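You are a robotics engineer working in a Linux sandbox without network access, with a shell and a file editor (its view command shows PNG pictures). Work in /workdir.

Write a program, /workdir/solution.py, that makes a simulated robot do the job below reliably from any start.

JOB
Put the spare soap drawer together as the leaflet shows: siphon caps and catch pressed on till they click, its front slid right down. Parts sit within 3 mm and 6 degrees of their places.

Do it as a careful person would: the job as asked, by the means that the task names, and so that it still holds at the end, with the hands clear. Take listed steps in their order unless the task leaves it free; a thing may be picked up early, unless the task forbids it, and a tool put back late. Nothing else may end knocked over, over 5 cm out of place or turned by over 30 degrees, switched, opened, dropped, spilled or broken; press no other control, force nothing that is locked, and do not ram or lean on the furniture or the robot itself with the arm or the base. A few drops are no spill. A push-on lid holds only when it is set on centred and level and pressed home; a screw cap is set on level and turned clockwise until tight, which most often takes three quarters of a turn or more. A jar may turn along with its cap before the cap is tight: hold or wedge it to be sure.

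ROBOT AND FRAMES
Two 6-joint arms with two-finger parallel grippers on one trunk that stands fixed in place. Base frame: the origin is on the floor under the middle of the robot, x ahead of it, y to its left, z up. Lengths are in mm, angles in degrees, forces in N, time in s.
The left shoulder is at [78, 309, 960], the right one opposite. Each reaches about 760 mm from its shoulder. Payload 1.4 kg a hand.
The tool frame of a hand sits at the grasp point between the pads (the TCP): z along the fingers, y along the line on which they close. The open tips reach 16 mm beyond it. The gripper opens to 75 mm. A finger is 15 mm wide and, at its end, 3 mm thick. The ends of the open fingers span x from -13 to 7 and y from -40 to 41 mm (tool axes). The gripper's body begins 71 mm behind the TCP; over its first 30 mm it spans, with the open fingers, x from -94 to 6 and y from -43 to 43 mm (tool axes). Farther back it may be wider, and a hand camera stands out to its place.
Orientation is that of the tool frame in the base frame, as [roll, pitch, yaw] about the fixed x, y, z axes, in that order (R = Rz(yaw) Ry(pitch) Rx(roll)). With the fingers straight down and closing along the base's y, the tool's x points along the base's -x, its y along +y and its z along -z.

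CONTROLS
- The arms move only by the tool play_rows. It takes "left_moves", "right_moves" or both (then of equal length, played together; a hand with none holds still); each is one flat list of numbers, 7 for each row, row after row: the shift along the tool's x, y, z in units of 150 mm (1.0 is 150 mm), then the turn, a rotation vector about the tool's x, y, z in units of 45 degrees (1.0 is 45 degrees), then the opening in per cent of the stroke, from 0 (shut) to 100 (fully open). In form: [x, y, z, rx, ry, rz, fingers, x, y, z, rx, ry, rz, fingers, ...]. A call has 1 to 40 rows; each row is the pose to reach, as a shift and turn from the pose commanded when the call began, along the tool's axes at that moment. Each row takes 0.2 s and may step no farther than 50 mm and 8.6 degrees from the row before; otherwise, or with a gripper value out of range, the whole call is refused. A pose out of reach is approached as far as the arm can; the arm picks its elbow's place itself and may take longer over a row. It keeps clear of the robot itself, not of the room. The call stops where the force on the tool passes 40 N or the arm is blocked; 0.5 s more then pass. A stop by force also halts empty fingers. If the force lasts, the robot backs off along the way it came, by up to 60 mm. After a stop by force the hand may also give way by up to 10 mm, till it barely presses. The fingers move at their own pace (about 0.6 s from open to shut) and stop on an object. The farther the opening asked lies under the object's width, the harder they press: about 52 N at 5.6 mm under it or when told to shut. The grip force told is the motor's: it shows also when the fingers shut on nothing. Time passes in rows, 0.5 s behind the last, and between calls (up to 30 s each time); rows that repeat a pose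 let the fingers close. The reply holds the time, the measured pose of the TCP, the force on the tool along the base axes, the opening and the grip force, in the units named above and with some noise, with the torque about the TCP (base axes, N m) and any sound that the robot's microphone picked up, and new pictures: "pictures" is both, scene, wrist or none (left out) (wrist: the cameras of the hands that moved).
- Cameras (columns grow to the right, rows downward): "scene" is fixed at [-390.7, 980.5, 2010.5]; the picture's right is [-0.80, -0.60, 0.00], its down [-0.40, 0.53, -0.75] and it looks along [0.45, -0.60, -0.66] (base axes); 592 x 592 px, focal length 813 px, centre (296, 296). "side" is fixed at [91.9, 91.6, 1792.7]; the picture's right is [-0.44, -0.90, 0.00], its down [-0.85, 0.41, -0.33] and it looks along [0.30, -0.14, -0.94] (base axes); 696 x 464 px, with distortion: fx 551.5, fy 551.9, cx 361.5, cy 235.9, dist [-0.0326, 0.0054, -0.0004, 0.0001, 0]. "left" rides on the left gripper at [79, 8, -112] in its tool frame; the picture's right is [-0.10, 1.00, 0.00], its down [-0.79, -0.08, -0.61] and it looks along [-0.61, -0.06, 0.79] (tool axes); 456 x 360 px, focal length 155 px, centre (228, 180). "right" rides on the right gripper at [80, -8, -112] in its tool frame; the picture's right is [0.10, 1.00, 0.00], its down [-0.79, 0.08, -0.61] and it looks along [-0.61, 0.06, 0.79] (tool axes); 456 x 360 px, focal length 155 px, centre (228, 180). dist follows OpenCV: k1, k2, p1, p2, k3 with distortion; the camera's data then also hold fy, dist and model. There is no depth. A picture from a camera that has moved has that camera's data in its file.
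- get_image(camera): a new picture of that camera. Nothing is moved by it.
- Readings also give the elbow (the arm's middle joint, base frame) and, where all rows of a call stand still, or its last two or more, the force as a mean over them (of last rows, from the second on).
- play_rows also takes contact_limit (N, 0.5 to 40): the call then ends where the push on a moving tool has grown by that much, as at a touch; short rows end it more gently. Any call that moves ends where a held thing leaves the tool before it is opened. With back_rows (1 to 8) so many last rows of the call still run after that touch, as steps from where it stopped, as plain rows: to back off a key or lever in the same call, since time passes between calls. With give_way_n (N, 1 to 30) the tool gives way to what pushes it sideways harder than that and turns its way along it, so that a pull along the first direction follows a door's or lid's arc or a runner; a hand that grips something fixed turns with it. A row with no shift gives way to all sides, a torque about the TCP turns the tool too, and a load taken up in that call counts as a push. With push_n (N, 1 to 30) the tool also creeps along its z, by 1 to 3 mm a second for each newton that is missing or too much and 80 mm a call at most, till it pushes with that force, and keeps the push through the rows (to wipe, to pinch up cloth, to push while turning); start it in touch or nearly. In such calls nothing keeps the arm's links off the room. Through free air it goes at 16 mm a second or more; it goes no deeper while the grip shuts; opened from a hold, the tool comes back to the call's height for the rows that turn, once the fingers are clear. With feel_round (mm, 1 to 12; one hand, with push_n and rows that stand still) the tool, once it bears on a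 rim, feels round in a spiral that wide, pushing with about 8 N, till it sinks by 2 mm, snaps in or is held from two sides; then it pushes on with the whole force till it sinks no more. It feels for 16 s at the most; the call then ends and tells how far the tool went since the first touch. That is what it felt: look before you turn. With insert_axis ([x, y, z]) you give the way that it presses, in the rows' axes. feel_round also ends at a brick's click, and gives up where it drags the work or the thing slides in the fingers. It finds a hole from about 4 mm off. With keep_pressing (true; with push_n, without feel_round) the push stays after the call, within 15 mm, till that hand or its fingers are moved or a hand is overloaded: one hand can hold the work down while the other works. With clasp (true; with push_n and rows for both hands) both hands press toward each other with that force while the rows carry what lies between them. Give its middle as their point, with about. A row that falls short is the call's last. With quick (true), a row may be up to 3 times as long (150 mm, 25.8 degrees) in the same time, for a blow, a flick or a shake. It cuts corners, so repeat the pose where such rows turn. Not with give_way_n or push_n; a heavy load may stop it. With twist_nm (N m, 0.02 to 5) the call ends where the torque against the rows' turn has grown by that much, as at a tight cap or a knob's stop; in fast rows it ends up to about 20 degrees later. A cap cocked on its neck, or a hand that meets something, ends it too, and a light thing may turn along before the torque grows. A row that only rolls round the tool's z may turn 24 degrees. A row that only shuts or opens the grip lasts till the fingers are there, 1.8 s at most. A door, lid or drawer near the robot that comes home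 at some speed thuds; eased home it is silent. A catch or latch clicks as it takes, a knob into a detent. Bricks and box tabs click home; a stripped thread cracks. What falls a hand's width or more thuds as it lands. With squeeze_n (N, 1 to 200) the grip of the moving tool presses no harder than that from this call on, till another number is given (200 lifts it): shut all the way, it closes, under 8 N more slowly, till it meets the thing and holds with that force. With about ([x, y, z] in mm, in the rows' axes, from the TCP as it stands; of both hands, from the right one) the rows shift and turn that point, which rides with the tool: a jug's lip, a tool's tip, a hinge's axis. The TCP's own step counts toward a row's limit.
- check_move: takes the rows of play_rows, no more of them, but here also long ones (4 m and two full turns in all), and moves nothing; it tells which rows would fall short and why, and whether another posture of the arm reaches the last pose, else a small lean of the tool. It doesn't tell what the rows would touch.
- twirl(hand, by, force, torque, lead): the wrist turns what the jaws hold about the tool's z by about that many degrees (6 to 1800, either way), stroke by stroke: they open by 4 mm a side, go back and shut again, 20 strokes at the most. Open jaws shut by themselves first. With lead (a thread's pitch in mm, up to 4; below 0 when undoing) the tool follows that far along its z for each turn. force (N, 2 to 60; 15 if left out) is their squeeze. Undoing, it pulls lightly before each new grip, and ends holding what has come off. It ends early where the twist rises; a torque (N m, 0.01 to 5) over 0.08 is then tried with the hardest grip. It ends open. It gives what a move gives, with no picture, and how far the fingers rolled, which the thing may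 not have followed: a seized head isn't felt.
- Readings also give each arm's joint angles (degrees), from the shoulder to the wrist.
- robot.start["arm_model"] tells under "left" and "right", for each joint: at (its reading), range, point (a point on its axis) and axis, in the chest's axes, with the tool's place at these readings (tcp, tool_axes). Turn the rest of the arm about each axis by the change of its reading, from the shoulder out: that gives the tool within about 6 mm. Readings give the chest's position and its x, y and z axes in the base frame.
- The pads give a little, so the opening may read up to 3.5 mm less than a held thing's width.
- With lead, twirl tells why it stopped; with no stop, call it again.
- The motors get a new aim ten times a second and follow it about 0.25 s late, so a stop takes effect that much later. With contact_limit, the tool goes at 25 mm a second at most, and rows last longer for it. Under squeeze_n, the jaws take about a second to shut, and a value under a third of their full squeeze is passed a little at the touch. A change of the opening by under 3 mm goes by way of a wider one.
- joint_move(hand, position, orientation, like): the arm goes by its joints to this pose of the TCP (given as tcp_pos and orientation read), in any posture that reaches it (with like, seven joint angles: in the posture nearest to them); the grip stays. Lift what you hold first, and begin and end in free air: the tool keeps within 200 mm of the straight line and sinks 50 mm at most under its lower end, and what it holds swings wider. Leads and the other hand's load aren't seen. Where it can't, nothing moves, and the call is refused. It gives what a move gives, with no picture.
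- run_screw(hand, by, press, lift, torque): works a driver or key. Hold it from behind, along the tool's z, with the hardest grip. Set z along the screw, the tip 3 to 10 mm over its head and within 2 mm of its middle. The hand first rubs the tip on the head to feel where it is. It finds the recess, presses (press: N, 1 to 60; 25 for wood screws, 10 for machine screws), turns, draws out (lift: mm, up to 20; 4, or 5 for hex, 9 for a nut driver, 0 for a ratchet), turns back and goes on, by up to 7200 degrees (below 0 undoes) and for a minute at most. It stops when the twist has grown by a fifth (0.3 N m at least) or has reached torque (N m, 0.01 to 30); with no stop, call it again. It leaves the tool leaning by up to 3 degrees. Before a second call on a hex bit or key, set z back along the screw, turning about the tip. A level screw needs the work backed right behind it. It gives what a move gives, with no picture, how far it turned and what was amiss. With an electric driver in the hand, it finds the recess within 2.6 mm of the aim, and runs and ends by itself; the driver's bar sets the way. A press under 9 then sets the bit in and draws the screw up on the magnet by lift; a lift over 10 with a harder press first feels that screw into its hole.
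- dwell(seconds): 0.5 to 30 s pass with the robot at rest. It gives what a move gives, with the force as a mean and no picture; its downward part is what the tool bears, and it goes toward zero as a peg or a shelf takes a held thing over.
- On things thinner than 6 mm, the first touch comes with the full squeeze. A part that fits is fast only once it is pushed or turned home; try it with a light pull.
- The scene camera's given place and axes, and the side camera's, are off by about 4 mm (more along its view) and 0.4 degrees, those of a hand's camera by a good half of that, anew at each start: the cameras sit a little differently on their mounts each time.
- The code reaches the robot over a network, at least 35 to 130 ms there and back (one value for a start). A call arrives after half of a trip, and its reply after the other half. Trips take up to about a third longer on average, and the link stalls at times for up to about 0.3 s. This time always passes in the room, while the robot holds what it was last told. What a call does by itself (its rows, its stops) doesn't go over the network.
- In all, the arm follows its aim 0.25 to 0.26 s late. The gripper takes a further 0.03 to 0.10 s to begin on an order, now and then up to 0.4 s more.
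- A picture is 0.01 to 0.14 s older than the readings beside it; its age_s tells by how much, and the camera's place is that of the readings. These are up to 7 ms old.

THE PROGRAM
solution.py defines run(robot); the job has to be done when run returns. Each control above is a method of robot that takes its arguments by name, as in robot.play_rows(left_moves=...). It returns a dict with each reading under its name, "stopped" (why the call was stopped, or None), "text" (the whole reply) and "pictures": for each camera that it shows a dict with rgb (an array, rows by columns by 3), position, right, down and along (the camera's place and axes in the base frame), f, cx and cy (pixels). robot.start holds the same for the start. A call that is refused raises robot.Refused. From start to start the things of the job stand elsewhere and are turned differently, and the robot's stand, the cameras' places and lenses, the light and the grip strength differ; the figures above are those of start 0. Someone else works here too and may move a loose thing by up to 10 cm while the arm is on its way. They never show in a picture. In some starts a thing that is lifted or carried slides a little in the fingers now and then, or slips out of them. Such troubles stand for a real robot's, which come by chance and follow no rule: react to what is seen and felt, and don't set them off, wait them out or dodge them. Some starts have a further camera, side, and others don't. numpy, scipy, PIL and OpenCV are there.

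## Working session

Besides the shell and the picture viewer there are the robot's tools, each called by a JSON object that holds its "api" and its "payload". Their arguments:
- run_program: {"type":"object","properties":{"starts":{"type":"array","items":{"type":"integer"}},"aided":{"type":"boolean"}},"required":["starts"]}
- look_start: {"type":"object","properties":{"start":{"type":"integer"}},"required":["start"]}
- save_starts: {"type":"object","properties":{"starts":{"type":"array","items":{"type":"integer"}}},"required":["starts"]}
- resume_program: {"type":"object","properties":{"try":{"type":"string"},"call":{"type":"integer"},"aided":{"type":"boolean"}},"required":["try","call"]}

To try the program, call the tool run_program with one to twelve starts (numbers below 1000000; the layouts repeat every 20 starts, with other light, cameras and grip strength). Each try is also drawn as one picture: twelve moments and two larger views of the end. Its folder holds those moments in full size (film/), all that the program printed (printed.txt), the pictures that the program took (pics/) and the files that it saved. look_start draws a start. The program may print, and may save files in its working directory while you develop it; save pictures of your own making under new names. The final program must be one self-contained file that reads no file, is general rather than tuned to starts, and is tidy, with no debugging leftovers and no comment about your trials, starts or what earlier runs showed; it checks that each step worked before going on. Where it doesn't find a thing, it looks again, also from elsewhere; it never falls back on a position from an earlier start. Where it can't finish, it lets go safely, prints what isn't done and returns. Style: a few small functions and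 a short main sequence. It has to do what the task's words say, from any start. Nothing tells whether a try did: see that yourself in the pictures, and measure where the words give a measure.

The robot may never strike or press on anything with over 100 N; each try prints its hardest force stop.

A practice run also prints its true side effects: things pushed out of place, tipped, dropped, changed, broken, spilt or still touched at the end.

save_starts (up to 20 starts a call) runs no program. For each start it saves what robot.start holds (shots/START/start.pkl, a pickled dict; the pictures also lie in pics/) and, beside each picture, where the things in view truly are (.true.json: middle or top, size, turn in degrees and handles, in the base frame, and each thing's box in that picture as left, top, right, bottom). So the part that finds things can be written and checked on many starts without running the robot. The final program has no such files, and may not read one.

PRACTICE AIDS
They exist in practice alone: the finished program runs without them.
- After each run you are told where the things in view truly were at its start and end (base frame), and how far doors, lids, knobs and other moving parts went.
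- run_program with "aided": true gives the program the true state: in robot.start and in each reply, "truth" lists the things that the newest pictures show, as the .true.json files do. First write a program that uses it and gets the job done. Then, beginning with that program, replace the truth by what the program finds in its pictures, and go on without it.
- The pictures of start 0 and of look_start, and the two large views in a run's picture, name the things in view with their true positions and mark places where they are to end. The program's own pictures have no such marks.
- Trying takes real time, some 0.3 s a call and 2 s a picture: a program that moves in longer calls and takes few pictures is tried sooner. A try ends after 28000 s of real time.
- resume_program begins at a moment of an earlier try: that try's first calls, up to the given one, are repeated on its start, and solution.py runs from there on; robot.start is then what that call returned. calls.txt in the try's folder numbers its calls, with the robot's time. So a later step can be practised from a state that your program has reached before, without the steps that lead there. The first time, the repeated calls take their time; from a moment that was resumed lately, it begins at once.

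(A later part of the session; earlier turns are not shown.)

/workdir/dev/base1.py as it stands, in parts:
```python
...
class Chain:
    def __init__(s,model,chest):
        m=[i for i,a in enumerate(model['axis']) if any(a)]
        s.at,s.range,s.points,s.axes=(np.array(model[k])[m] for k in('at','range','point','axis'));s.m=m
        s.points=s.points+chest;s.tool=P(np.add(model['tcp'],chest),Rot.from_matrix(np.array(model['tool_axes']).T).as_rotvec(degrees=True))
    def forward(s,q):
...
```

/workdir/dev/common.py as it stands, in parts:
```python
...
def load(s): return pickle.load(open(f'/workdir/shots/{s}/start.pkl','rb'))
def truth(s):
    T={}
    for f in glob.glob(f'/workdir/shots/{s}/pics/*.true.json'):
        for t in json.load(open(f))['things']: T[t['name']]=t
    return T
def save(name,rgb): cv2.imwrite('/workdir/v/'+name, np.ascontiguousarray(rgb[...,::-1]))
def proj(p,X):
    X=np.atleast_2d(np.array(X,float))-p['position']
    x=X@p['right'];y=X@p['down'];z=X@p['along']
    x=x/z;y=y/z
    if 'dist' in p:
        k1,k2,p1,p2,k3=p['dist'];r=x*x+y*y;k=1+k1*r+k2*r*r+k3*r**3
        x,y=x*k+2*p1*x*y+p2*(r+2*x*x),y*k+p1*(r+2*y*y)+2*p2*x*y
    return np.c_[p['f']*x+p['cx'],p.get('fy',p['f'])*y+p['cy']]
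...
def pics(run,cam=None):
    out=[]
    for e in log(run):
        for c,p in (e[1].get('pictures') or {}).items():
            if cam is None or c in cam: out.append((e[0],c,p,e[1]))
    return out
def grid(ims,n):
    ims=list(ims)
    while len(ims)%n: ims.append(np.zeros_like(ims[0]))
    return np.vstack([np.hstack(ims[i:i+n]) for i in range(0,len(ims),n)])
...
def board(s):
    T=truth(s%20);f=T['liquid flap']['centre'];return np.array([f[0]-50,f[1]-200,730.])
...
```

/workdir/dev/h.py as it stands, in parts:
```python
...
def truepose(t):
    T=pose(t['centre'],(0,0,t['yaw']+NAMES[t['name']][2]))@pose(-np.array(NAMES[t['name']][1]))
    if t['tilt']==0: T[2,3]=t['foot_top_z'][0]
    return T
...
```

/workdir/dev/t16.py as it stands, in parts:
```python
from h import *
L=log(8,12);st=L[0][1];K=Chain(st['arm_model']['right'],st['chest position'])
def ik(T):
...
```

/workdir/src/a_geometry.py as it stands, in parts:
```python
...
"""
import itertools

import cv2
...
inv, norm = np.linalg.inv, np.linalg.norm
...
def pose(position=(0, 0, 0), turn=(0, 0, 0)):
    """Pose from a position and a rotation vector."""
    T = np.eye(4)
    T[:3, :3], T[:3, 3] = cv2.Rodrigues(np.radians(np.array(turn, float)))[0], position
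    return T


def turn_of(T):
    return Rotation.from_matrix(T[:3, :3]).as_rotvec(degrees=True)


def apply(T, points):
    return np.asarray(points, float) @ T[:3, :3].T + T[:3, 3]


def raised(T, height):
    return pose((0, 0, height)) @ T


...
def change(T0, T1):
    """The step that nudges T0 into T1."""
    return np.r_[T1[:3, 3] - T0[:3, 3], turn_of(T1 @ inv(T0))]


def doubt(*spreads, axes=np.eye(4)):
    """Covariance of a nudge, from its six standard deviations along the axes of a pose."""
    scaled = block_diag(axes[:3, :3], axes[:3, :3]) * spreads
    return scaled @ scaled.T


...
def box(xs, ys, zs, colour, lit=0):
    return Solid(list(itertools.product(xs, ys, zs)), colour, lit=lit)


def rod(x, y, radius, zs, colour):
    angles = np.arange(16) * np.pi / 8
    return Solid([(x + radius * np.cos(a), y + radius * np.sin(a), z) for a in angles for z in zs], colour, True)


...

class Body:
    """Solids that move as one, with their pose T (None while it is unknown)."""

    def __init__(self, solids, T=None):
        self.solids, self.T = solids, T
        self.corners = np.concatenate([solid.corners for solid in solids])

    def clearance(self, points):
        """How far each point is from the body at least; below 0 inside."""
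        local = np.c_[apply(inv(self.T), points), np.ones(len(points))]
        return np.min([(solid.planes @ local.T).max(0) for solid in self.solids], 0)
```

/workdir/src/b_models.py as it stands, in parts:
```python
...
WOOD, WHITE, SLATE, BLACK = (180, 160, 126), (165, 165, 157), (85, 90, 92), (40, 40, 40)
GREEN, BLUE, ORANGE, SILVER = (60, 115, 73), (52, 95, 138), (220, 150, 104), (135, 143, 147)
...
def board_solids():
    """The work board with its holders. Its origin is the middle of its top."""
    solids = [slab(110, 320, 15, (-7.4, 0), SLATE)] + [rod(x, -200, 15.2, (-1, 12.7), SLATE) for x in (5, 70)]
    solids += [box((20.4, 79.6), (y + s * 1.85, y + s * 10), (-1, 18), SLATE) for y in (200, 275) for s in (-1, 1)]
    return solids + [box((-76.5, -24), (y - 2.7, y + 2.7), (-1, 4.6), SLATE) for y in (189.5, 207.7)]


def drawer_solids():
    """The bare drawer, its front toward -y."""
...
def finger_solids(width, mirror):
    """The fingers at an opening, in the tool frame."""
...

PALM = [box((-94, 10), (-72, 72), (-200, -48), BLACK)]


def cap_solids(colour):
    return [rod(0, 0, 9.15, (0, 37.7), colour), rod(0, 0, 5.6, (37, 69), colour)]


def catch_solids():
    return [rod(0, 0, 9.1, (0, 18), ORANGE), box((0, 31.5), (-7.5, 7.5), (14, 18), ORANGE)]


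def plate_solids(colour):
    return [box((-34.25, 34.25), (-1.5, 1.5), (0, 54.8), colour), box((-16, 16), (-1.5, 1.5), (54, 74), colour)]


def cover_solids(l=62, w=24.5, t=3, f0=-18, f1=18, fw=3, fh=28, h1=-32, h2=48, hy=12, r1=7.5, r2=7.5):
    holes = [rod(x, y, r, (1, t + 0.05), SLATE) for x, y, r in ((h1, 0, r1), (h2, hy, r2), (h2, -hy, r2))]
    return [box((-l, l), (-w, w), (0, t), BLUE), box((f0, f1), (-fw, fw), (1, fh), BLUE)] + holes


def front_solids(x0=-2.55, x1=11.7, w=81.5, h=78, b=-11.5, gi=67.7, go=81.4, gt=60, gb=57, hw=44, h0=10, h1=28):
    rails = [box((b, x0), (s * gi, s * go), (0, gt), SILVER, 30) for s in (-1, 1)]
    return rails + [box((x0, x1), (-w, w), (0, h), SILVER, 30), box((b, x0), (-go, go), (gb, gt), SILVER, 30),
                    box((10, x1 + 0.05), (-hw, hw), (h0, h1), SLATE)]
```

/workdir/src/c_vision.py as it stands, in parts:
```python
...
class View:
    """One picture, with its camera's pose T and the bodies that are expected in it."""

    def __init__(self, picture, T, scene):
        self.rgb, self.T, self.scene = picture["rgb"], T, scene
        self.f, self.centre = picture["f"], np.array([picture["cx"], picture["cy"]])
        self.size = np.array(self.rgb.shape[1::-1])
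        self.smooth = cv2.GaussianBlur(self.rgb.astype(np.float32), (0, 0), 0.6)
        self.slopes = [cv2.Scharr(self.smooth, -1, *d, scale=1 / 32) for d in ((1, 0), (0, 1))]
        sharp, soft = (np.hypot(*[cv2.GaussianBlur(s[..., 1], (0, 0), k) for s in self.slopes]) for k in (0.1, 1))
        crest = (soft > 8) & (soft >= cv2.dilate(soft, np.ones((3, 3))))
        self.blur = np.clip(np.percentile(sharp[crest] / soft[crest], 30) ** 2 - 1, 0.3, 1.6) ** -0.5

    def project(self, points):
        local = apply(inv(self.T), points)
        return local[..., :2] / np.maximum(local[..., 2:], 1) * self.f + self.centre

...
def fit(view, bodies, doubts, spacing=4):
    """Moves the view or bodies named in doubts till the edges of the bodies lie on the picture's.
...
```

View /workdir/v/a.png

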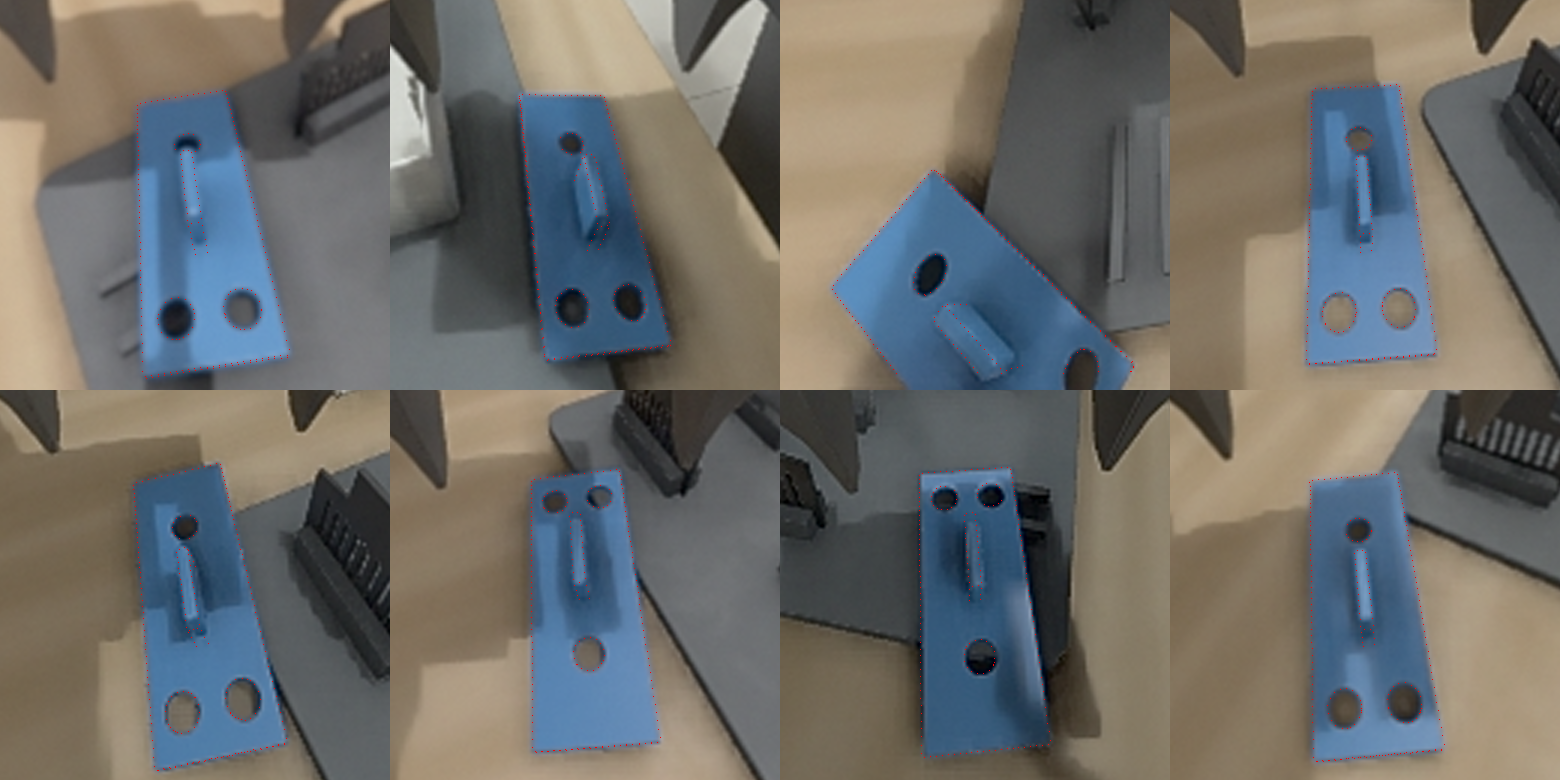

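```bash
cd /workdir/src; python - <<'E'
import re
s=open('a_geometry.py').read()
s=s.replace('''    """Pose from a position and a rotation vector."""
    T = np.eye(4)
    T[:3, :3], T[:3, 3] = cv2.Rodrigues(np.radians(np.array(turn, float)))[0], position
    return T
''','''    """Pose from a position and a rotation vector, or a stack of poses from stacks of them."""
    position, turn = np.broadcast_arrays(position, turn)
    T = np.zeros(turn.shape[:-1] + (4, 4))
    T[..., :3, :3] = Rotation.from_rotvec(np.array(turn, float), degrees=True).as_matrix()
    T[..., :3, 3], T[..., 3, 3] = position, 1
    return T
''')
s=s.replace("Rotation.from_matrix(T[:3, :3])","Rotation.from_matrix(T[..., :3, :3])")
s=s.replace("return np.asarray(points, float) @ T[:3, :3].T + T[:3, 3]","return np.asarray(points, float) @ T[:3, :3].T + T[:3, 3]")
s=s.replace("return np.r_[T1[:3, 3] - T0[:3, 3], turn_of(T1 @ inv(T0))]","return np.concatenate([(T1 - T0)[..., :3, 3], turn_of(T1 @ inv(T0))], -1)")
s=s[:s.index('class Body')]+'''class Body:
    """Solids that move as one, with their pose T (None while it is unknown)."""

    def __init__(self, solids, T=None):
        self.solids, self.T = solids, T
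        self.corners = np.concatenate([solid.corners for solid in solids])
        self.planes = np.concatenate([solid.planes for solid in solids])
        self.first_planes = np.cumsum([0] + [len(solid.planes) for solid in solids[:-1]])

    def clearance(self, points):
        """How far each point is from the body at least; below 0 inside."""
        planes = self.planes @ inv(self.T)
        return np.maximum.reduceat(planes[:, :3] @ points.T + planes[:, 3:], self.first_planes).min(0)


def wire(solids, spacing):
    """Points along the edges of solids."""
    ends = np.concatenate([solid.corners[solid.edges[:, :2]] for solid in solids])
    points = np.concatenate([np.linspace(a, b, int(norm(b - a) / spacing) + 2) for a, b in ends])
    return np.unique(points.round(1), axis=0)
'''
open('a_geometry.py','w').write(s)
s=open('b_models.py').read()
a,b=s.index('def cover_solids'),s.index('def front_solids')
s=s[:a]+'''def cover_solids():
    holes = [rod(x, y, 6.7, (4, 4.85), SLATE) for x, y in ((-29.3, 0), (46, 12), (46, -12))]
    return [box((-61.8, 61.8), (-24.55, 24.55), (3, 4.8), BLUE), box((-7.2, 25.4), (-2.45, 2.45), (4, 28), BLUE)] + holes


'''+s[b:]
s+='''

class Part(Body):
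    """A loose part, its origin in the middle of its foot.

    seat: its place in the drawer's frame; stroke: from how far above that it slides in;
    grips: (point, direction in which the fingers close, width); twins: in how many turns it looks the same."""

    def __init__(self, name, solids, colour, seat, stroke, grips, twins=1, clicks=False):
        super().__init__(solids)
        self.name, self.colour, self.seat, self.stroke, self.clicks = name, colour, seat, stroke, clicks
        self.twins = pose(turn=np.outer(np.arange(twins) * 360 / twins, (0, 0, 1)))
        self.grasps = [Grasp(pose(point, (0, 0, yaw - 90 + flip)) @ pose(turn=(0, pitch, 0)) @ pose((0.3 * z - 4.2, 0, -z) * np.array([-1, 1, 1])),
                             width, rank + z / 5)
                       for rank, (point, yaw, width) in enumerate(grips) for flip in (0, 180)[:1 + (twins % 2)]
                       for pitch in range(0, 360, 8) for z in (4, 8, 12)]


def make_parts():
    """The parts in the order of the leaflet."""
    stem, tab, forward = [((0, 0, 58), 90, 11.2)], [((0, 0, 67), 90, 3)], (0, 0, -90)
    return [
        Part("green cap", cap_solids(GREEN), GREEN, pose((36.7, 60, 7.9)), 34, stem, 24, True),
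        Part("blue cap", cap_solids(BLUE), BLUE, pose((36.7, -25, 7.9)), 34, stem, 24, True),
        Part("cover", cover_solids(), BLUE, pose((36.75, -54.35, 47), forward), 30,
             [((9, 0, 20), 90, 4.9), ((9.1, 0, 20), 0, 32.6)]),
        Part("comb", plate_solids(BLACK), BLACK, pose((-26.8, 100, 5.3)), 51, tab, 2),
        Part("flap", plate_solids(SLATE), SLATE, pose((-26.8, -20, 5.3)), 51, tab, 2),
        Part("catch", catch_solids(), ORANGE, pose((36.8, 123.9, 55.6), forward), 9,
             [((0, 0, 14.5), 90, 18.2)], clicks=True),
        Part("front", front_solids(), SILVER, pose((0, -126.5, 0), forward), 56, [((4.6, 0, 73), 0, 14.2)])]
'''
s=s.replace("pose((0.3 * z - 4.2, 0, -z) * np.array([-1, 1, 1]))","pose((4.2 - 0.3 * z, 0, -z))")
s=s.replace('''class Part(Body):''','''Grasp = namedtuple("Grasp", "T width cost")


class Part(Body):''')
s=s.replace('''PALM = [box((-94, 10), (-72, 72), (-200, -48), BLACK)]
''','''PALM = [box((-94, 10), (-72, 72), (-200, -48), BLACK)]


@functools.cache
def hand_points(width):
    """Points on the hand and its camera in the tool frame, and the room that each one needs."""
    fingers = wire(finger_solids(width, 1), 4)
    body = wire([box((-94, 8), (-50, 50), (-180, -71), BLACK), box((8, 105), (-30, 30), (-145, -90), BLACK),
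                 box((-75, 8), (-width / 2 - 23, width / 2 + 23), (-71, -52), BLACK)], 10)
    points = np.r_[fingers, body]
    return points, np.interp(-points[:, 2], (-16, 60), (1.8, 6))
''')
open('b_models.py','w').write(s)
s=open('a_geometry.py').read()
s=s.replace("import itertools\n","import functools\nimport itertools\nfrom collections import namedtuple\n")
open('a_geometry.py','w').write(s)
s=open('c_vision.py').read()
s=s.replace('''    def __init__(self, picture, T, scene):
        self.rgb, self.T, self.scene = picture["rgb"], T, scene
''','''    def __init__(self, picture, T, scene, riders=()):
        self.rgb, self.scene, self.riders, self._T = picture["rgb"], scene, riders, T
''').replace('''    def project(self, points):''','''    @property
    def T(self):
        return self._T

    @T.setter
    def T(self, T):
        for body in self.riders:
            body.T = T @ inv(self._T) @ body.T
        self._T = T

    def project(self, points):''').replace('''the bodies that are expected in it."""''','''the bodies that are expected in it; riders move with it."""''')
open('c_vision.py','w').write(s)
E
cat > d_chain.py <<'E'


# ---------------------------------------------------------------- arms

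class Chain:
    """The kinematics of one arm. It takes single postures and poses as well as stacks of them."""

    def __init__(self, model, chest):
        turning = np.any(model["axis"], axis=1)
        self.at, self.range, self.axes = (np.array(model[key])[turning] for key in ("at", "range", "axis"))
        self.points = np.array(model["point"])[turning] + chest
        self.tool = pose(np.add(model["tcp"], chest), turn_of(np.transpose(model["tool_axes"])))

    def forward(self, joints, point=(0, 0, 0)):
        """The tool's pose, and the nudge that a degree of each joint gives to a point of the tool."""
        T, axes, pivots = np.eye(4), [], []
        for angle, pivot, axis in zip((joints - self.at).T, self.points, self.axes):
            T = T @ pose(pivot, np.multiply.outer(angle, axis)) @ pose(-pivot)
            axes.append(T[..., :3, :3] @ axis)
            pivots.append(T[..., :3, :] @ [*pivot, 1])
        T = T @ self.tool
        shifts = np.radians(np.cross(axes, T[..., :3, :] @ [*point, 1] - pivots))
        return T, np.moveaxis(np.concatenate([shifts, axes], -1), 0, -1)

    def inverse(self, goal):
        """Joint angles that give the tool this pose; nan where there are none."""
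        joints = np.tile([0, 30, 100, 40, 90, 0.0], goal.shape[:-2] + (1,))
        for _ in range(14):
            T, J = self.forward(joints)
            step = np.linalg.solve(J + 1e-9 * np.eye(6), change(T, goal)[..., None])[..., 0]
            size = abs(step[..., :5]).max(-1, keepdims=True)
            joints = (joints + step / np.maximum(1, size / 30) + 180) % 360 - 180
            if size.max() < 0.01:
                break
        return np.where(size < 0.1, joints, np.nan)
E
cat > e_arm.py <<'E'


class Trouble(Exception):
    """A step did not work out."""


def camera_pose(picture):
    return pose(picture["position"], turn_of(np.transpose([picture[k] for k in ("right", "down", "along")])))


class Arm:
    """One arm with its camera.

    A Kalman filter learns from each picture how the arm differs from its readings: error holds
    six joint offsets, a shift of the shoulder and a nudge of the tool in its own axes."""

    def __init__(self, robot, side, scene):
        self.robot, self.side, self.scene = robot, side, scene
        self.chain = Chain(robot.start["arm_model"][side], robot.start["chest position"])
        self.error, self.covariance = np.zeros(15), np.diag(np.repeat([2, 2, 8, 1, 0.3], 3) ** 2.0)
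        self.joints, self.opening, self.held, self.grip, self.heard = None, 75, None, None, ""
        self.note(robot.start)
        self.aim = self.joints
        picture = robot.start["pictures"][side]
        hand = self.hand(np.eye(4))
        view = View(picture, inv(self.chain.forward(self.joints)[0]) @ camera_pose(picture), hand)
        fit(view, hand[:1], {view: doubt(1.5, 1.5, 1.5, 0.25, 0.25, 0.25)}, 3)
        self.mount = view.T

    def hand(self, T):
        return [Body(finger_solids(self.width, 1 if self.side == "right" else -1), T), Body(PALM, T)]

    def note(self, reply):
        """Takes in the readings of a reply."""
        turn = Rotation.from_euler("xyz", reply[f"{self.side}_orientation"], degrees=True).as_rotvec(degrees=True)
        joints = self.chain.inverse(pose(reply[f"{self.side}_tcp_pos"], turn))
        if self.joints is not None:
            self.covariance[:6, :6] += np.diag(abs(joints - self.joints) * [0.04, 0.04, 0.04, 0.04, 0.12, 0.04] * np.array([0.04, 0.04, 0.04, 0.04, 0.12, 0.04]))
        self.joints, self.width = joints, reply[f"{self.side}_gripper_width"]
        self.force = np.array(reply[f"{self.side}_contact_force"])
        self.heard += reply["text"]
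        self.update()

    def update(self):
        """Works out the tool's true pose T, and moves along what it holds."""
        error = self.error
        self.T = pose(error[6:9]) @ self.chain.forward(self.joints + error[:6])[0] @ pose(error[9:12], error[12:])
        if self.held:
            self.held.T = self.T @ self.grip

    def solve(self, goal):
        """The joint readings at which the tool is truly at goal."""
        error = self.error
        return self.chain.inverse(pose(-error[6:9]) @ goal @ inv(pose(error[9:12], error[12:]))) - error[:6]

    def look(self):
        """Takes a picture and finds from the board and the drawer where it was taken from."""
        scene, picture = self.scene, self.robot.get_image(camera=self.side)["pictures"][self.side]
        hand, expected, drawer = self.hand(self.T), self.T @ self.mount, self.scene.drawer.T
        view = View(picture, expected, scene.bodies() + hand, hand + [self.held] * bool(self.held))
        self.covariance[9:, 9:] += doubt(0.4, 0.4, 0.4, 0.1, 0.1, 0.1)
        lever = self.T[:3, :3] @ self.mount[:3, 3]
        J = self.chain.forward(self.joints + self.error[:6], self.mount[:3, 3])[1]
        H = np.c_[J, np.eye(6, 3), block_diag(self.T[:3, :3], self.T[:3, :3])]
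        H[:3, 12:] = np.radians(np.cross(self.T[:3, :3].T, lever).T)
        spread = H @ self.covariance @ H.T
        for slack in (2, 9, 9):
            view.T, scene.drawer.T = expected, drawer
            doubts = {view: spread + doubt(*[slack] * 3, *[slack / 3] * 3), scene.drawer: scene.drawer_doubt}
            shares, left = fit(view, [scene.board, scene.drawer], doubts)
            if shares.max() > 0.55:
                gain = self.covariance @ H.T @ inv(spread + 3 * left[:6, :6])
                self.error += gain @ change(expected, view.T)
                self.covariance -= gain @ H @ self.covariance
                break
        else:
            scene.drawer.T = drawer
        self.update()
        debug("look", self, view, shares=shares, miss=change(expected, view.T), slack=slack)  #DEV
        view.T = self.T @ self.mount
        return view

    def play(self, path, **options):
        """Sends the arm's aim along a path of joint readings."""
        steps = inv(self.chain.forward(self.aim)[0]) @ self.chain.forward(np.array(path))[0]
        rows = np.c_[steps[:, :3, 3] / 150, turn_of(steps) / 45, np.full(len(steps), self.opening / 0.75)]
        reply = self.robot.play_rows(**{f"{self.side}_moves": rows.ravel().tolist()}, **options)
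        self.note(reply)
        self.aim = self.joints if reply["stopped"] else path[-1]
        debug("play", self, reply=reply)  #DEV
        if reply["stopped"]:
            raise Trouble(reply["stopped"])

    def sweep(self, joints, pace=25):
        """Moves the aim evenly to these joint readings, by about pace mm a row."""
        ends = self.chain.forward(np.linspace(self.aim, joints, 9))[0]
        steps = change(ends[:-1], ends[1:])
        count = int(8 * max(norm(steps[:, :3], axis=1).max() / pace, norm(steps[:, 3:], axis=1).max() / 7.5)) + 2
        path = np.linspace(self.aim, joints, count + 1)[1:]
        for chunk in np.array_split(path, 1 + count // 22):
            self.play(chunk)

    def go(self, goal, pace=25):
        joints = self.solve(goal)
        if np.isnan(joints).any():
            raise Trouble("out of reach")
        self.sweep(joints, pace)

    def shift(self, step, rows=4):
        """Adds a small nudge to the aim."""
        J = self.chain.forward(self.joints + self.error[:6])[1]
        self.play(np.linspace(self.aim, self.aim + np.linalg.solve(J, step), rows + 1)[1:])

    def steer(self, goal, rise=0):
        """Closes most of the sideways gap to goal, and moves the aim up by rise."""
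        step = 0.7 * change(self.T, goal)
        step[2] = rise
        self.shift(step)

    def settle(self, goal, within=0.4):
        """Brings the tool right over or under goal, whatever its height."""
        for _ in range(6):
            gap = change(self.T, goal)
            if norm(gap[:2]) < within and norm(gap[3:]) < 1.5 * within:
                break
            self.steer(goal)

    def lower(self, goal, force=4, stride=4):
        """Goes down to goal in steps, or till the tool bears on something with that force. Gives the height left."""
        for _ in range(60):
            height = self.T[2, 3] - goal[2, 3]
            if height < 0.7 or self.force[2] > force:
                break
            self.steer(goal, -np.clip(height / 2, 1.5, stride))
        return self.T[2, 3] - goal[2, 3]

    def ease(self):
        """Takes the pressure off."""
        self.sweep(self.joints, 6)

    def set_opening(self, opening):
        self.opening = opening
        self.play([self.aim] * 5)
E
python - <<'E'
s=open('/workdir/src/e_arm.py').read()
s=s.replace("np.diag(abs(joints - self.joints) * [0.04, 0.04, 0.04, 0.04, 0.12, 0.04] * np.array([0.04, 0.04, 0.04, 0.04, 0.12, 0.04]))","np.diag(abs(joints - self.joints) * [1, 1, 1, 1, 9, 1] * 0.04 ** 2)")
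open('/workdir/src/e_arm.py','w').write(s)
E
cat > f_plan.py <<'E'


# ---------------------------------------------------------------- planning

GAP = 6          # room between an open finger and the part
HEADROOM = 100   # height over the board at which things are carried


class Scene:
    """What is known of the work."""

    def __init__(self):
        self.board, self.drawer, self.parts = Body(board_solids()), Body(drawer_solids()), make_parts()
        self.bench = Body([box((-400, 600), (-800, 800), (-50, -10), WOOD),
                           box((178, 400), (-260, 260), (-10, 280), WHITE)])
        self.plinth = Body([box((-200, 150), (-500, 500), (790, 900), BLACK)], np.eye(4))
        self.drawer_doubt = doubt(0.5, 0.5, 0.01, 0.01, 0.01, 0.15)

    def bodies(self):
        return [body for body in [self.board, self.drawer] + self.parts if body.T is not None]

    def free(self, points, room, but):
        """Whether the points keep that room from everything but one body."""
        return all((body.clearance(points) > room).all()
                   for body in [self.bench, self.plinth] + self.bodies() if body is not but)


def aloft(scene, tool, points):
    """The tool's pose raised or lowered till the lowest of these points of it is at carrying height."""
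    lowest = (tool[..., 2, :3] @ points.T).min(-1) + tool[..., 2, 3]
    return pose(np.multiply.outer(scene.board.T[2, 3] + HEADROOM - lowest, (0, 0, 1))) @ tool


def strain(arm, tools):
    """How near the arm comes to its joints' limits at each tool pose; inf where it can't get there."""
    joints = arm.solve(tools)
    margin = np.nan_to_num(np.minimum(joints - arm.chain.range[:, 0], arm.chain.range[:, 1] - joints))
    return np.where(margin.min(1) > 4, (5 / np.maximum(margin, 1)).sum(1), np.inf)


def holds(arm, part, T, among=None):
    """The ways for an arm to hold a part that stands at T: cost and tool pose by the number of the grasp."""
    among = range(len(part.grasps)) if among is None else among
    ways = [(k, T @ twin @ part.grasps[k].T) for k in among for twin in part.twins]
    ways = [(k, tool) for k, tool in ways if tool[2, 2] < -0.6]
    if not ways:
        return {}
    tools, best, body = np.array([tool for _, tool in ways]), {}, Body(part.solids, T)
    lift = pose((0, 0, arm.scene.board.T[2, 3] + HEADROOM - apply(T, part.corners)[:, 2].min()))
    costs = strain(arm, tools) + strain(arm, lift @ tools) + 15 * (tools[:, 2, 0] + 0.1) ** 2
    for i in np.argsort(costs)[:np.isfinite(costs).sum()]:
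        k, tool = ways[i]
        points, room = hand_points(part.grasps[k].width + 2 * GAP)
        points = apply(tool, points)
        if k not in best and (body.clearance(points) > room).all() and arm.scene.free(points, room, part):
            best[k] = costs[i] + part.grasps[k].cost, tool
    return best


Move = namedtuple("Move", "cost arm grasp start end")


def best_move(arms, part, starts, ends):
    """The cheapest way to carry a part between two places, given each arm's holds at both; or None."""
    moves = [Move(start[k][0] + end[k][0], arm, part.grasps[k], start[k][1], end[k][1])
             for arm, start, end in zip(arms, starts, ends) for k in start if k in end]
    return min(moves, key=lambda move: move.cost, default=None)
E
cat > ../dev/t19.py <<'E'
from h import *
import common
def debug(*a,**k): pass
class R: pass
TN={'green cap':'green siphon cap','blue cap':'blue siphon cap','cover':'softener cover','comb':'lint comb','flap':'liquid flap','catch':'release catch','front':'drawer front'}
def setup(s):
    r=R();r.start=load(s);sc=Scene();O=common.board(s);sc.board.T=sc.drawer.T=sc.bench.T=pose(O);tr=truth(s)
    for p in sc.parts:
        if TN[p.name] in tr: p.T=truepose(tr[TN[p.name]])
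    return sc,[Arm(r,h,sc) for h in('left','right')]
def desc(T): return f"y{np.degrees(np.arctan2(-T[1,0],-T[0,0])):.0f}p{np.degrees(np.arcsin(T[2,0])):.0f}"
if __name__=='__main__':
  for s in range(20):
    sc,arms=setup(s);out=[];t=time.time()
    for p in sc.parts:
        seat=sc.drawer.T@p.seat
        if p.T is None: out.append(p.name+' ?');p.T=seat;continue
        a,b=[holds(a,p,p.T) for a in arms],[holds(a,p,seat) for a in arms]
        m=best_move(arms,p,a,b)
        out.append(f"{p.name[:5]} {m.arm.side[0]} {m.cost:.0f} w{m.grasp.width:.0f} {desc(m.start)}>{desc(m.end).split('p')[0]}" if m else f"{p.name} NONE {[len(x) for x in a+b]}")
        p.T=seat
    print(s,' | '.join(out),round(time.time()-t))
E
cd ../dev; python t19.py
```

```text
0 green r 5 w11 y-0p-20>y30 | blue  r 4 w11 y8p-12>y30 | cover l 21 w33 y-22p-52>y-0 | comb l 4 w3 y-0p-12>y-0 | flap l 10 w3 y-0p-36>y-0 | catch NONE [0, 12, 36, 2] | front NONE [0, 14, 0, 14] 13
1 green r 4 w11 y-0p-12>y45 | blue  r 3 w11 y-0p-4>y30 | cover l 10 w5 y70p-28>y-90 | comb l 3 w3 y-0p-4>y-0 | flap l 4 w3 y-0p-12>y-0 | catch r 7 w18 y-67p-20>y90 | front r 5 w14 y-0p-4>y-0 12
2 green r 4 w11 y-0p-12>y45 | blue  r 3 w11 y-0p-4>y30 | cover r 4 w5 y81p-4>y-90 | comb l 3 w3 y-0p-4>y-0 | flap l 4 w3 y-0p-12>y-0 | catch r 4 w18 y-36p-4>y90 | front NONE [0, 18, 0, 18] 12
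3 green l 4 w11 y-60p-12>y-30 | blue  r 4 w11 y30p-12>y45 | cover NONE [14, 0, 26, 24] | comb l 3 w3 y-0p-4>y-0 | flap l 3 w3 y-0p-4>y-0 | catch l 3 w18 y-84p-4>y-90 | front r 5 w14 y35p-4>y-0 13
4 green r 3 w11 y-0p-4>y45 | blue  r 3 w11 y-0p-4>y30 | cover l 7 w5 y-64p-20>y-90 | comb l 3 w3 y-0p-4>y-0 | flap l 4 w3 y-0p-12>y-0 | catch r 5 w18 y-37p-4>y90 | front r 5 w14 y-0p-4>y-0 13
5 green r 7 w11 y15p-28>y45 | blue  r 4 w11 y12p-12>y30 | cover NONE [31, 0, 15, 35] | comb l 3 w3 y-0p-4>y-0 | flap l 4 w3 y-0p-12>y-0 | catch NONE [0, 16, 57, 0] | front r 5 w14 y-0p-4>y-0 12
6 green r 7 w11 y15p-28>y45 | blue  r 4 w11 y15p-12>y30 | cover l 7 w5 y-23p-20>y-90 | comb l 3 w3 y-0p-4>y-0 | flap l 4 w3 y-0p-12>y-0 | catch NONE [0, 16, 57, 0] | front r 5 w14 y-0p-4>y-0 13
7 green l 5 w11 y-60p-20>y-30 | blue  r 4 w11 y30p-12>y45 | cover NONE [31, 0, 23, 22] | comb l 3 w3 y-0p-4>y-0 | flap l 3 w3 y-0p-4>y-0 | catch l 7 w18 y-90p-20>y-90 | front r 5 w14 y-57p-4>y-0 13
8 green r 4 w11 y15p-12>y45 | blue  r 3 w11 y15p-4>y30 | cover r 6 w5 y90p4>y-90 | comb l 3 w3 y-0p-4>y-0 | flap l 4 w3 y-0p-12>y-0 | catch r 9 w18 y90p-20>y90 | front r 5 w14 y-0p-4>y-0 13
9 green r 4 w11 y15p-12>y45 | blue  r 3 w11 y15p-4>y30 | cover l 7 w5 y100p-20>y-90 | comb l 3 w3 y-0p-4>y-0 | flap l 4 w3 y-0p-12>y-0 | catch r 7 w18 y73p-20>y90 | front r 5 w14 y-0p-4>y-0 12
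10 green r 4 w11 y-1p-12>y30 | blue  r 4 w11 y-0p-12>y15 | cover NONE [55, 0, 0, 60] | comb l 4 w3 y-0p-12>y-0 | flap r 8 w3 y-0p-28>y-0 | catch r 6 w18 y90p-12>y90 | front r 5 w14 y-0p-4>y-0 11
11 green r 4 w11 y30p-12>y45 | blue  r 3 w11 y15p-4>y45 | cover l 4 w5 y-74p-4>y-90 | comb l 3 w3 y-0p-4>y-0 | flap l 3 w3 y-0p-4>y-0 | catch NONE [0, 6, 60, 8] | front NONE [0, 17, 10, 14] 12
12 green r 4 w11 y15p-12>y45 | blue  r 3 w11 y15p-4>y30 | cover l 7 w5 y-61p-20>y-90 | comb l 3 w3 y-0p-4>y-0 | flap l 4 w3 y-0p-12>y-0 | catch r 7 w18 y-59p-20>y90 | front r 5 w14 y-0p-4>y-0 12
13 green r 4 w11 y-0p-12>y30 | blue  r 4 w11 y-0p-12>y30 | cover NONE [44, 0, 6, 53] | comb l 4 w3 y-0p-12>y-0 | flap l 6 w3 y-0p-20>y-0 | catch NONE [0, 13, 38, 8] | front r 5 w14 y-0p-4>y-0 10
14 green r 5 w11 y15p-20>y45 | blue  r 4 w11 y15p-12>y45 | cover l 4 w5 y34p-4>y-90 | comb l 3 w3 y-0p-4>y-0 | flap l 3 w3 y-0p-4>y-0 | catch l 7 w18 y-90p-20>y-90 | front r 5 w14 y-0p-4>y-0 17
15 green l 4 w11 y-56p-12>y-30 | blue  r 4 w11 y30p-12>y45 | cover l 4 w5 y-77p-4>y-90 | comb l 3 w3 y-0p-4>y-0 | flap l 3 w3 y-0p-4>y-0 | catch l 4 w18 y-90p-4>y-90 | front NONE [0, 20, 10, 14] 12
16 green r 4 w11 y30p-12>y45 | blue  r 3 w11 y15p-4>y45 | cover l 7 w5 y-110p-20>y-90 | comb l 3 w3 y-0p-4>y-0 | flap l 3 w3 y-0p-4>y-0 | catch l 6 w18 y-90p-12>y-90 | front NONE [0, 14, 10, 14] 13
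17 green r 5 w11 y24p-20>y45 | blue  r 4 w11 y15p-12>y45 | cover l 5 w5 y-99p-4>y-90 | comb l 3 w3 y-0p-4>y-0 | flap l 3 w3 y-0p-4>y-0 | catch l 7 w18 y-90p-20>y-90 | front r 5 w14 y-0p-4>y-0 12
18 green r 3 w11 y-0p-4>y30 | blue  r 3 w11 y-0p-4>y30 | cover l 9 w5 y-10p-28>y-90 | comb l 3 w3 y-0p-4>y-0 | flap r 4 w3 y-0p-12>y-0 | catch r 4 w18 y90p-4>y90 | front r 5 w14 y-0p-4>y-0 13
19 green r 4 w11 y-0p-12>y45 | blue  r 3 w11 y-0p-4>y30 | cover r 4 w5 y59p-4>y90 | comb l 3 w3 y-0p-4>y-0 | flap l 4 w3 y-0p-12>y-0 | catch r 7 w18 y-72p-12>y90 | front r 5 w14 y32p-4>y-0 12
```

```bash
cd /workdir/src; df -h /workdir | tail -1; python - <<'E'
s=open('b_models.py').read()
s=s.replace("[((0, 0, 14.5), 90, 18.2)], clicks=True)","[((0, 0, 14.5), 90, 18.2), ((11.2, 0, 14.5), 0, 40.6)], clicks=True)")
s=s.replace("    return solids + [box((-76.5, -24)","    solids += [rod(-70, -222, 2.5, (-1, 14), SLATE)]\n    return solids + [box((-76.5, -24)")
open('b_models.py','w').write(s)
E
cat >> f_plan.py <<'E'


def resting_places(scene, part):
    """Poses on the board where the part can stand clear of everything."""
    others = np.concatenate([apply(body.T, wire(body.solids, 8)) for body in scene.bodies() if body is not part])
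    body = Body(part.solids)
    for x, y, yaw in rng.permutation(list(itertools.product(range(-80, 81, 15), range(-290, 291, 15), range(0, 360, 30)))):
        body.T = scene.board.T @ pose((x, y, 0), (0, 0, yaw))
        if abs(y) > 150 and body.clearance(others[norm(others - body.T[:3, 3], axis=1) < 130]).min() > 8:
            yield body.T


def plan(arms, part):
    """The next move for a part, and whether it ends in the seat or on the board, for a new grasp."""
    scene = arms[0].scene
    starts, ends = ([holds(arm, part, T) for arm in arms] for T in (part.T, scene.drawer.T @ part.seat))
    direct = best_move(arms, part, starts, ends)
    if direct and direct.cost < 12:
        return direct, True
    best = (direct.cost if direct else np.inf), direct, True
    useful = sorted(set().union(*starts, *ends))
    for count, T in enumerate(resting_places(scene, part)):
        stops = [holds(arm, part, T, useful) for arm in arms]
        first, second = best_move(arms, part, starts, stops), best_move(arms, part, stops, ends)
        if first and second and first.cost + second.cost < best[0]:
            best = first.cost + second.cost, first, False
        if count > (40 if best[1] else 150):
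            break
    if not best[1]:
        raise Trouble(f"no way to bring the {part.name} to its place")
    return best[1:]
E
cat > g_steps.py <<'E'


# ---------------------------------------------------------------- steps

def travel(arm, tool):
    """Rises to carrying height and goes over a tool pose."""
    points = hand_points(75)[0]
    if arm.held:
        points = np.r_[points, apply(arm.grip, arm.held.corners)]
    up = aloft(arm.scene, arm.T, points)
    if up[2, 3] > arm.T[2, 3] + 10:
        arm.go(up, 15)
    arm.go(aloft(arm.scene, tool, points))


def park(arm):
    side = 1 if arm.side == "left" else -1
    goal = pose((250, 430 * side, 960), (0, 0, 25 * side)) @ pose(turn=(0, 180, 0))
    if norm(change(arm.T, goal)[:3]) > 60:
        travel(arm, arm.T)
        arm.go(goal, 35)


def refit(view, part, spread):
    shares, left = fit(view, [part], {part: spread}, 1.5)
    debug("refit", None, view, part=part, shares=shares, left=left)  #DEV
    return shares[0]


def check_grip(arm):
    """Looks how the held part sits in the fingers."""
    view, part, before = arm.look(), arm.held, arm.grip
    refit(view, part, doubt(2, 0.3, 2, 0.5, 3, 0.5, axes=arm.T))
    arm.grip = inv(arm.T) @ part.T
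    debug("grip", arm, slip=change(before, arm.grip))  #DEV


def pick(part, move):
    arm, tool = move.arm, inv(part.T) @ move.start
    arm.opening = min(75, move.grasp.width + 2 * GAP)
    travel(arm, move.start)
    clear = apply(part.T, part.corners)[:, 2].max() + 28 - move.start[2, 3]
    spread = doubt(3, 3, 3, 4, 4, 4) if part.name == "cover" else doubt(3, 3, 0.3, 0.3, 0.3, 4)
    arm.go(raised(move.start, clear + 12))
    refit(arm.look(), part, spread)
    arm.go(raised(part.T @ tool, clear - 8), 6)
    arm.settle(part.T @ tool, 1.5)
    arm.lower(raised(part.T @ tool, 3), stride=8)
    refit(arm.look(), part, spread / 9)
    arm.lower(part.T @ tool)
    arm.settle(part.T @ tool)
    off = change(np.eye(4), inv(part.T @ tool) @ arm.T) * [1, 0, 1, 0, 1, 0]
    arm.set_opening(0)
    debug("shut", arm, off=off)  #DEV
    if abs(arm.width + 1.5 - move.grasp.width) > 3:
        raise Trouble(f"the fingers missed the {part.name}")
    arm.held, arm.grip = part, inv(move.grasp.T @ pose(off[:3], off[3:]))
    arm.go(raised(arm.T, 30), 5)


def release(arm, move):
    arm.ease()
    arm.held = None
    arm.set_opening(min(75, move.grasp.width + 2 * GAP))
    arm.go(raised(arm.T, 45), 6)


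def set_down(part, move):
    arm, place = move.arm, move.end @ inv(move.grasp.T)
    travel(arm, move.end)
    arm.go(raised(move.end, 30), 15)
    check_grip(arm)
    arm.lower(raised(place @ inv(arm.grip), -4), 3)
    release(arm, move)


def insert(part, move):
    arm, drawer = move.arm, move.arm.scene.drawer
    place = inv(drawer.T) @ move.end @ inv(move.grasp.T)

    def goal(height=0):
        return raised(drawer.T @ place @ inv(arm.grip), height)

    travel(arm, move.end)
    arm.go(goal(part.stroke + 28), 15)
    check_grip(arm)
    arm.lower(goal(part.stroke + 5))
    arm.settle(goal())
    check_grip(arm)
    arm.settle(goal(), 0.3)
    left = arm.lower(goal(-6), 5, 3) - 6
    debug("stop", arm, left=left, gap=change(goal(), arm.T))  #DEV
    check_grip(arm)
    if left < 8:
        arm.heard = ""
        left = arm.lower(goal(-8), 25 if part.clicks else 10) - 8
        debug("pressed", arm, left=left, gap=change(goal(), arm.T), click="click" in arm.heard)  #DEV
    release(arm, move)
    refit(arm.look(), part, doubt(1, 1, 2, 1, 1, 1))
    debug("seated", arm, off=change(place, inv(drawer.T) @ part.T))  #DEV
E
cat > ../dev/pre.py <<'E'
import pickle, time, traceback, re as _re
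LOG=[];TRUTH={};LAST={}
TN={'green cap':'green siphon cap','blue cap':'blue siphon cap','cover':'softener cover','comb':'lint comb','flap':'liquid flap','catch':'release catch','front':'drawer front'}
TC={'green cap':((0,0,34.5),0),'blue cap':((0,0,34.5),0),'catch':((11.5,0,9),0),'flap':((0,0,37),90),'comb':((0,0,37),90),'cover':((0,0,14),0),'front':((0,0,39),0)}
def truepose(name,t):
    T=pose(t['centre'],(0,0,t['yaw']+TC[name][1]))@pose(-np.array(TC[name][0]))
    if t['tilt']==0: T[2,3]=t['foot_top_z'][0]
    return T
class Spy:
    def __init__(s,r): s.r=r;s.start=r.start;s.Refused=r.Refused;s.n=0;s.see(r.start);LOG.append(dict(kind='start',start=r.start))
    def see(s,r):
        t=r.get('truth')
        if t:
            for x in (t if isinstance(t,list) else t.get('things',[])): TRUTH[x['name']]=x
        LAST['truth']=t;LAST['t']=r.get('t',LAST.get('t'));LAST['call']=s.n
    def __getattr__(s,n):
        def f(**k):
            s.n+=1;r=getattr(s.r,n)(**k);s.see(r);return r
        return f
def debug(kind,arm=None,view=None,**k):
    e=dict(kind=kind,t=LAST.get('t'),call=LAST.get('call'),cpu=time.process_time())
    if arm is not None: e.update(side=arm.side,T=arm.T,force=arm.force,width=arm.width,held=arm.held and arm.held.name,grip=arm.grip,lag=np.array(arm.aim-arm.joints),joints=arm.joints,error=arm.error.copy(),mount=getattr(arm,'mount',None))
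    if view is not None:
        e.update(cam=view.T,rgb=view.rgb,f=view.f,centre=view.centre,truth=LAST.get('truth'),poses=[(getattr(b,'name',len(b.solids)),b.T) for b in view.scene])
    if 'reply' in k:
        r=k.pop('reply');e.update(stopped=r['stopped'],text=' '.join(l for l in r['text'].split('\n') if not _re.match(r'(left_|right_|chest|t:|truth)',l))[:300])
    if 'part' in k: k['part']=k['part'].name
    e.update(k);LOG.append(e)
def dump(): pickle.dump(LOG,open('log.pkl','wb'))
E
cat > ../dev/m1.py <<'E'
def run(robot):
    robot=Spy(robot)
    try:
        scene=Scene();arms=[Arm(robot,h,scene) for h in('left','right')]
        f=TRUTH['liquid flap']['centre'];scene.board.T=scene.drawer.T=scene.bench.T=pose((f[0]-50,f[1]-200,730))
        for p in scene.parts: p.T=truepose(p.name,TRUTH[TN[p.name]])
        for a in arms: park(a)
        for part in scene.parts:
            for leg in range(2):
                move,last=plan(arms,part);debug('plan',move.arm,name=part.name,last=last,cost=move.cost)
                for a in arms:
                    if a is not move.arm: park(a)
                try:
                    pick(part,move)
                    (insert if last else set_down)(part,move)
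                except Trouble as e:
                    debug('trouble',move.arm,why=str(e));release(move.arm,move);break
                if last: break
        for a in arms: park(a)
    except Exception: print(traceback.format_exc())
    finally: dump()
E
cat > ../dev/mk.sh <<'E'
#!/bin/bash
# mk.sh main.py : development build
cd /workdir; cat src/[a-g]_*.py dev/pre.py "$@" > solution.py; python -m py_compile solution.py
E
chmod +x ../dev/mk.sh; ../dev/mk.sh dev/m1.py; cd ../dev; cat > t20.py <<'E'
from t19 import *
for s in [0,3,5,10,11,13,15]:
    sc,arms=setup(s);out=[];t=time.time()
    for p in sc.parts:
        if p.name in('cover','catch','front'):
            m,last=plan(arms,p);out.append(f"{p.name} {m.arm.side[0]} {m.cost:.0f} w{m.grasp.width:.0f} {desc(m.start)}>{desc(m.end)} {last or (m.end[:2,3]-sc.board.T[:2,3]).round()}")
        p.T=sc.drawer.T@p.seat
    print(s,' | '.join(out),round(time.time()-t))
E
python t20.py
```

```text
/dev/vda        252G  2.1G   80G   3% /
0 cover l 21 w33 y-22p-52>y-0p-52 True | catch r 18 w41 y-0p-44>y-0p-44 True | front r 5 w14 y-44p-4>y-90p-4 [ -45. -228.] 32Traceback (most recent call last):
  File "/workdir/dev/t20.py", line 6, in <module>
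    m,last=plan(arms,p);out.append(f"{p.name} {m.arm.side[0]} {m.cost:.0f} w{m.grasp.width:.0f} {desc(m.start)}>{desc(m.end)} {last or (m.end[:2,3]-sc.board.T[:2,3]).round()}")
           ~~~~^^^^^^^^
  File "/workdir/src/f_plan.py", line 97, in plan
    raise Trouble(f"no way to bring the {part.name} to its place")
h.Trouble: no way to bring the cover to its place
```

```bash
cd /workdir/dev; cat > t21.py <<'E'
from h import *
import common
ims=[]
for s in (0,3,10,16):
    st=load(s);p=st['pictures']['scene'];O=common.board(s);im=p['rgb'].copy()
    def line(a,b,c):
        q=proj(p,[a,b]).astype(int);cv2.line(im,tuple(q[0].tolist()),tuple(q[1].tolist()),c,1)
    def rect(x0,x1,y0,y1,z,c):
        P=[(x0,y0,z),(x1,y0,z),(x1,y1,z),(x0,y1,z)]
        for i in range(4): line(P[i],P[i-1],c)
    rect(O[0]-200,O[0]+140,O[1]-500,O[1]+500,720,(255,0,0));rect(-100,150,-450,450,860,(0,255,0))
    ims.append(im)
save('a.png',grid(ims,2))
E
python t21.py
```

```text
(no output)
```

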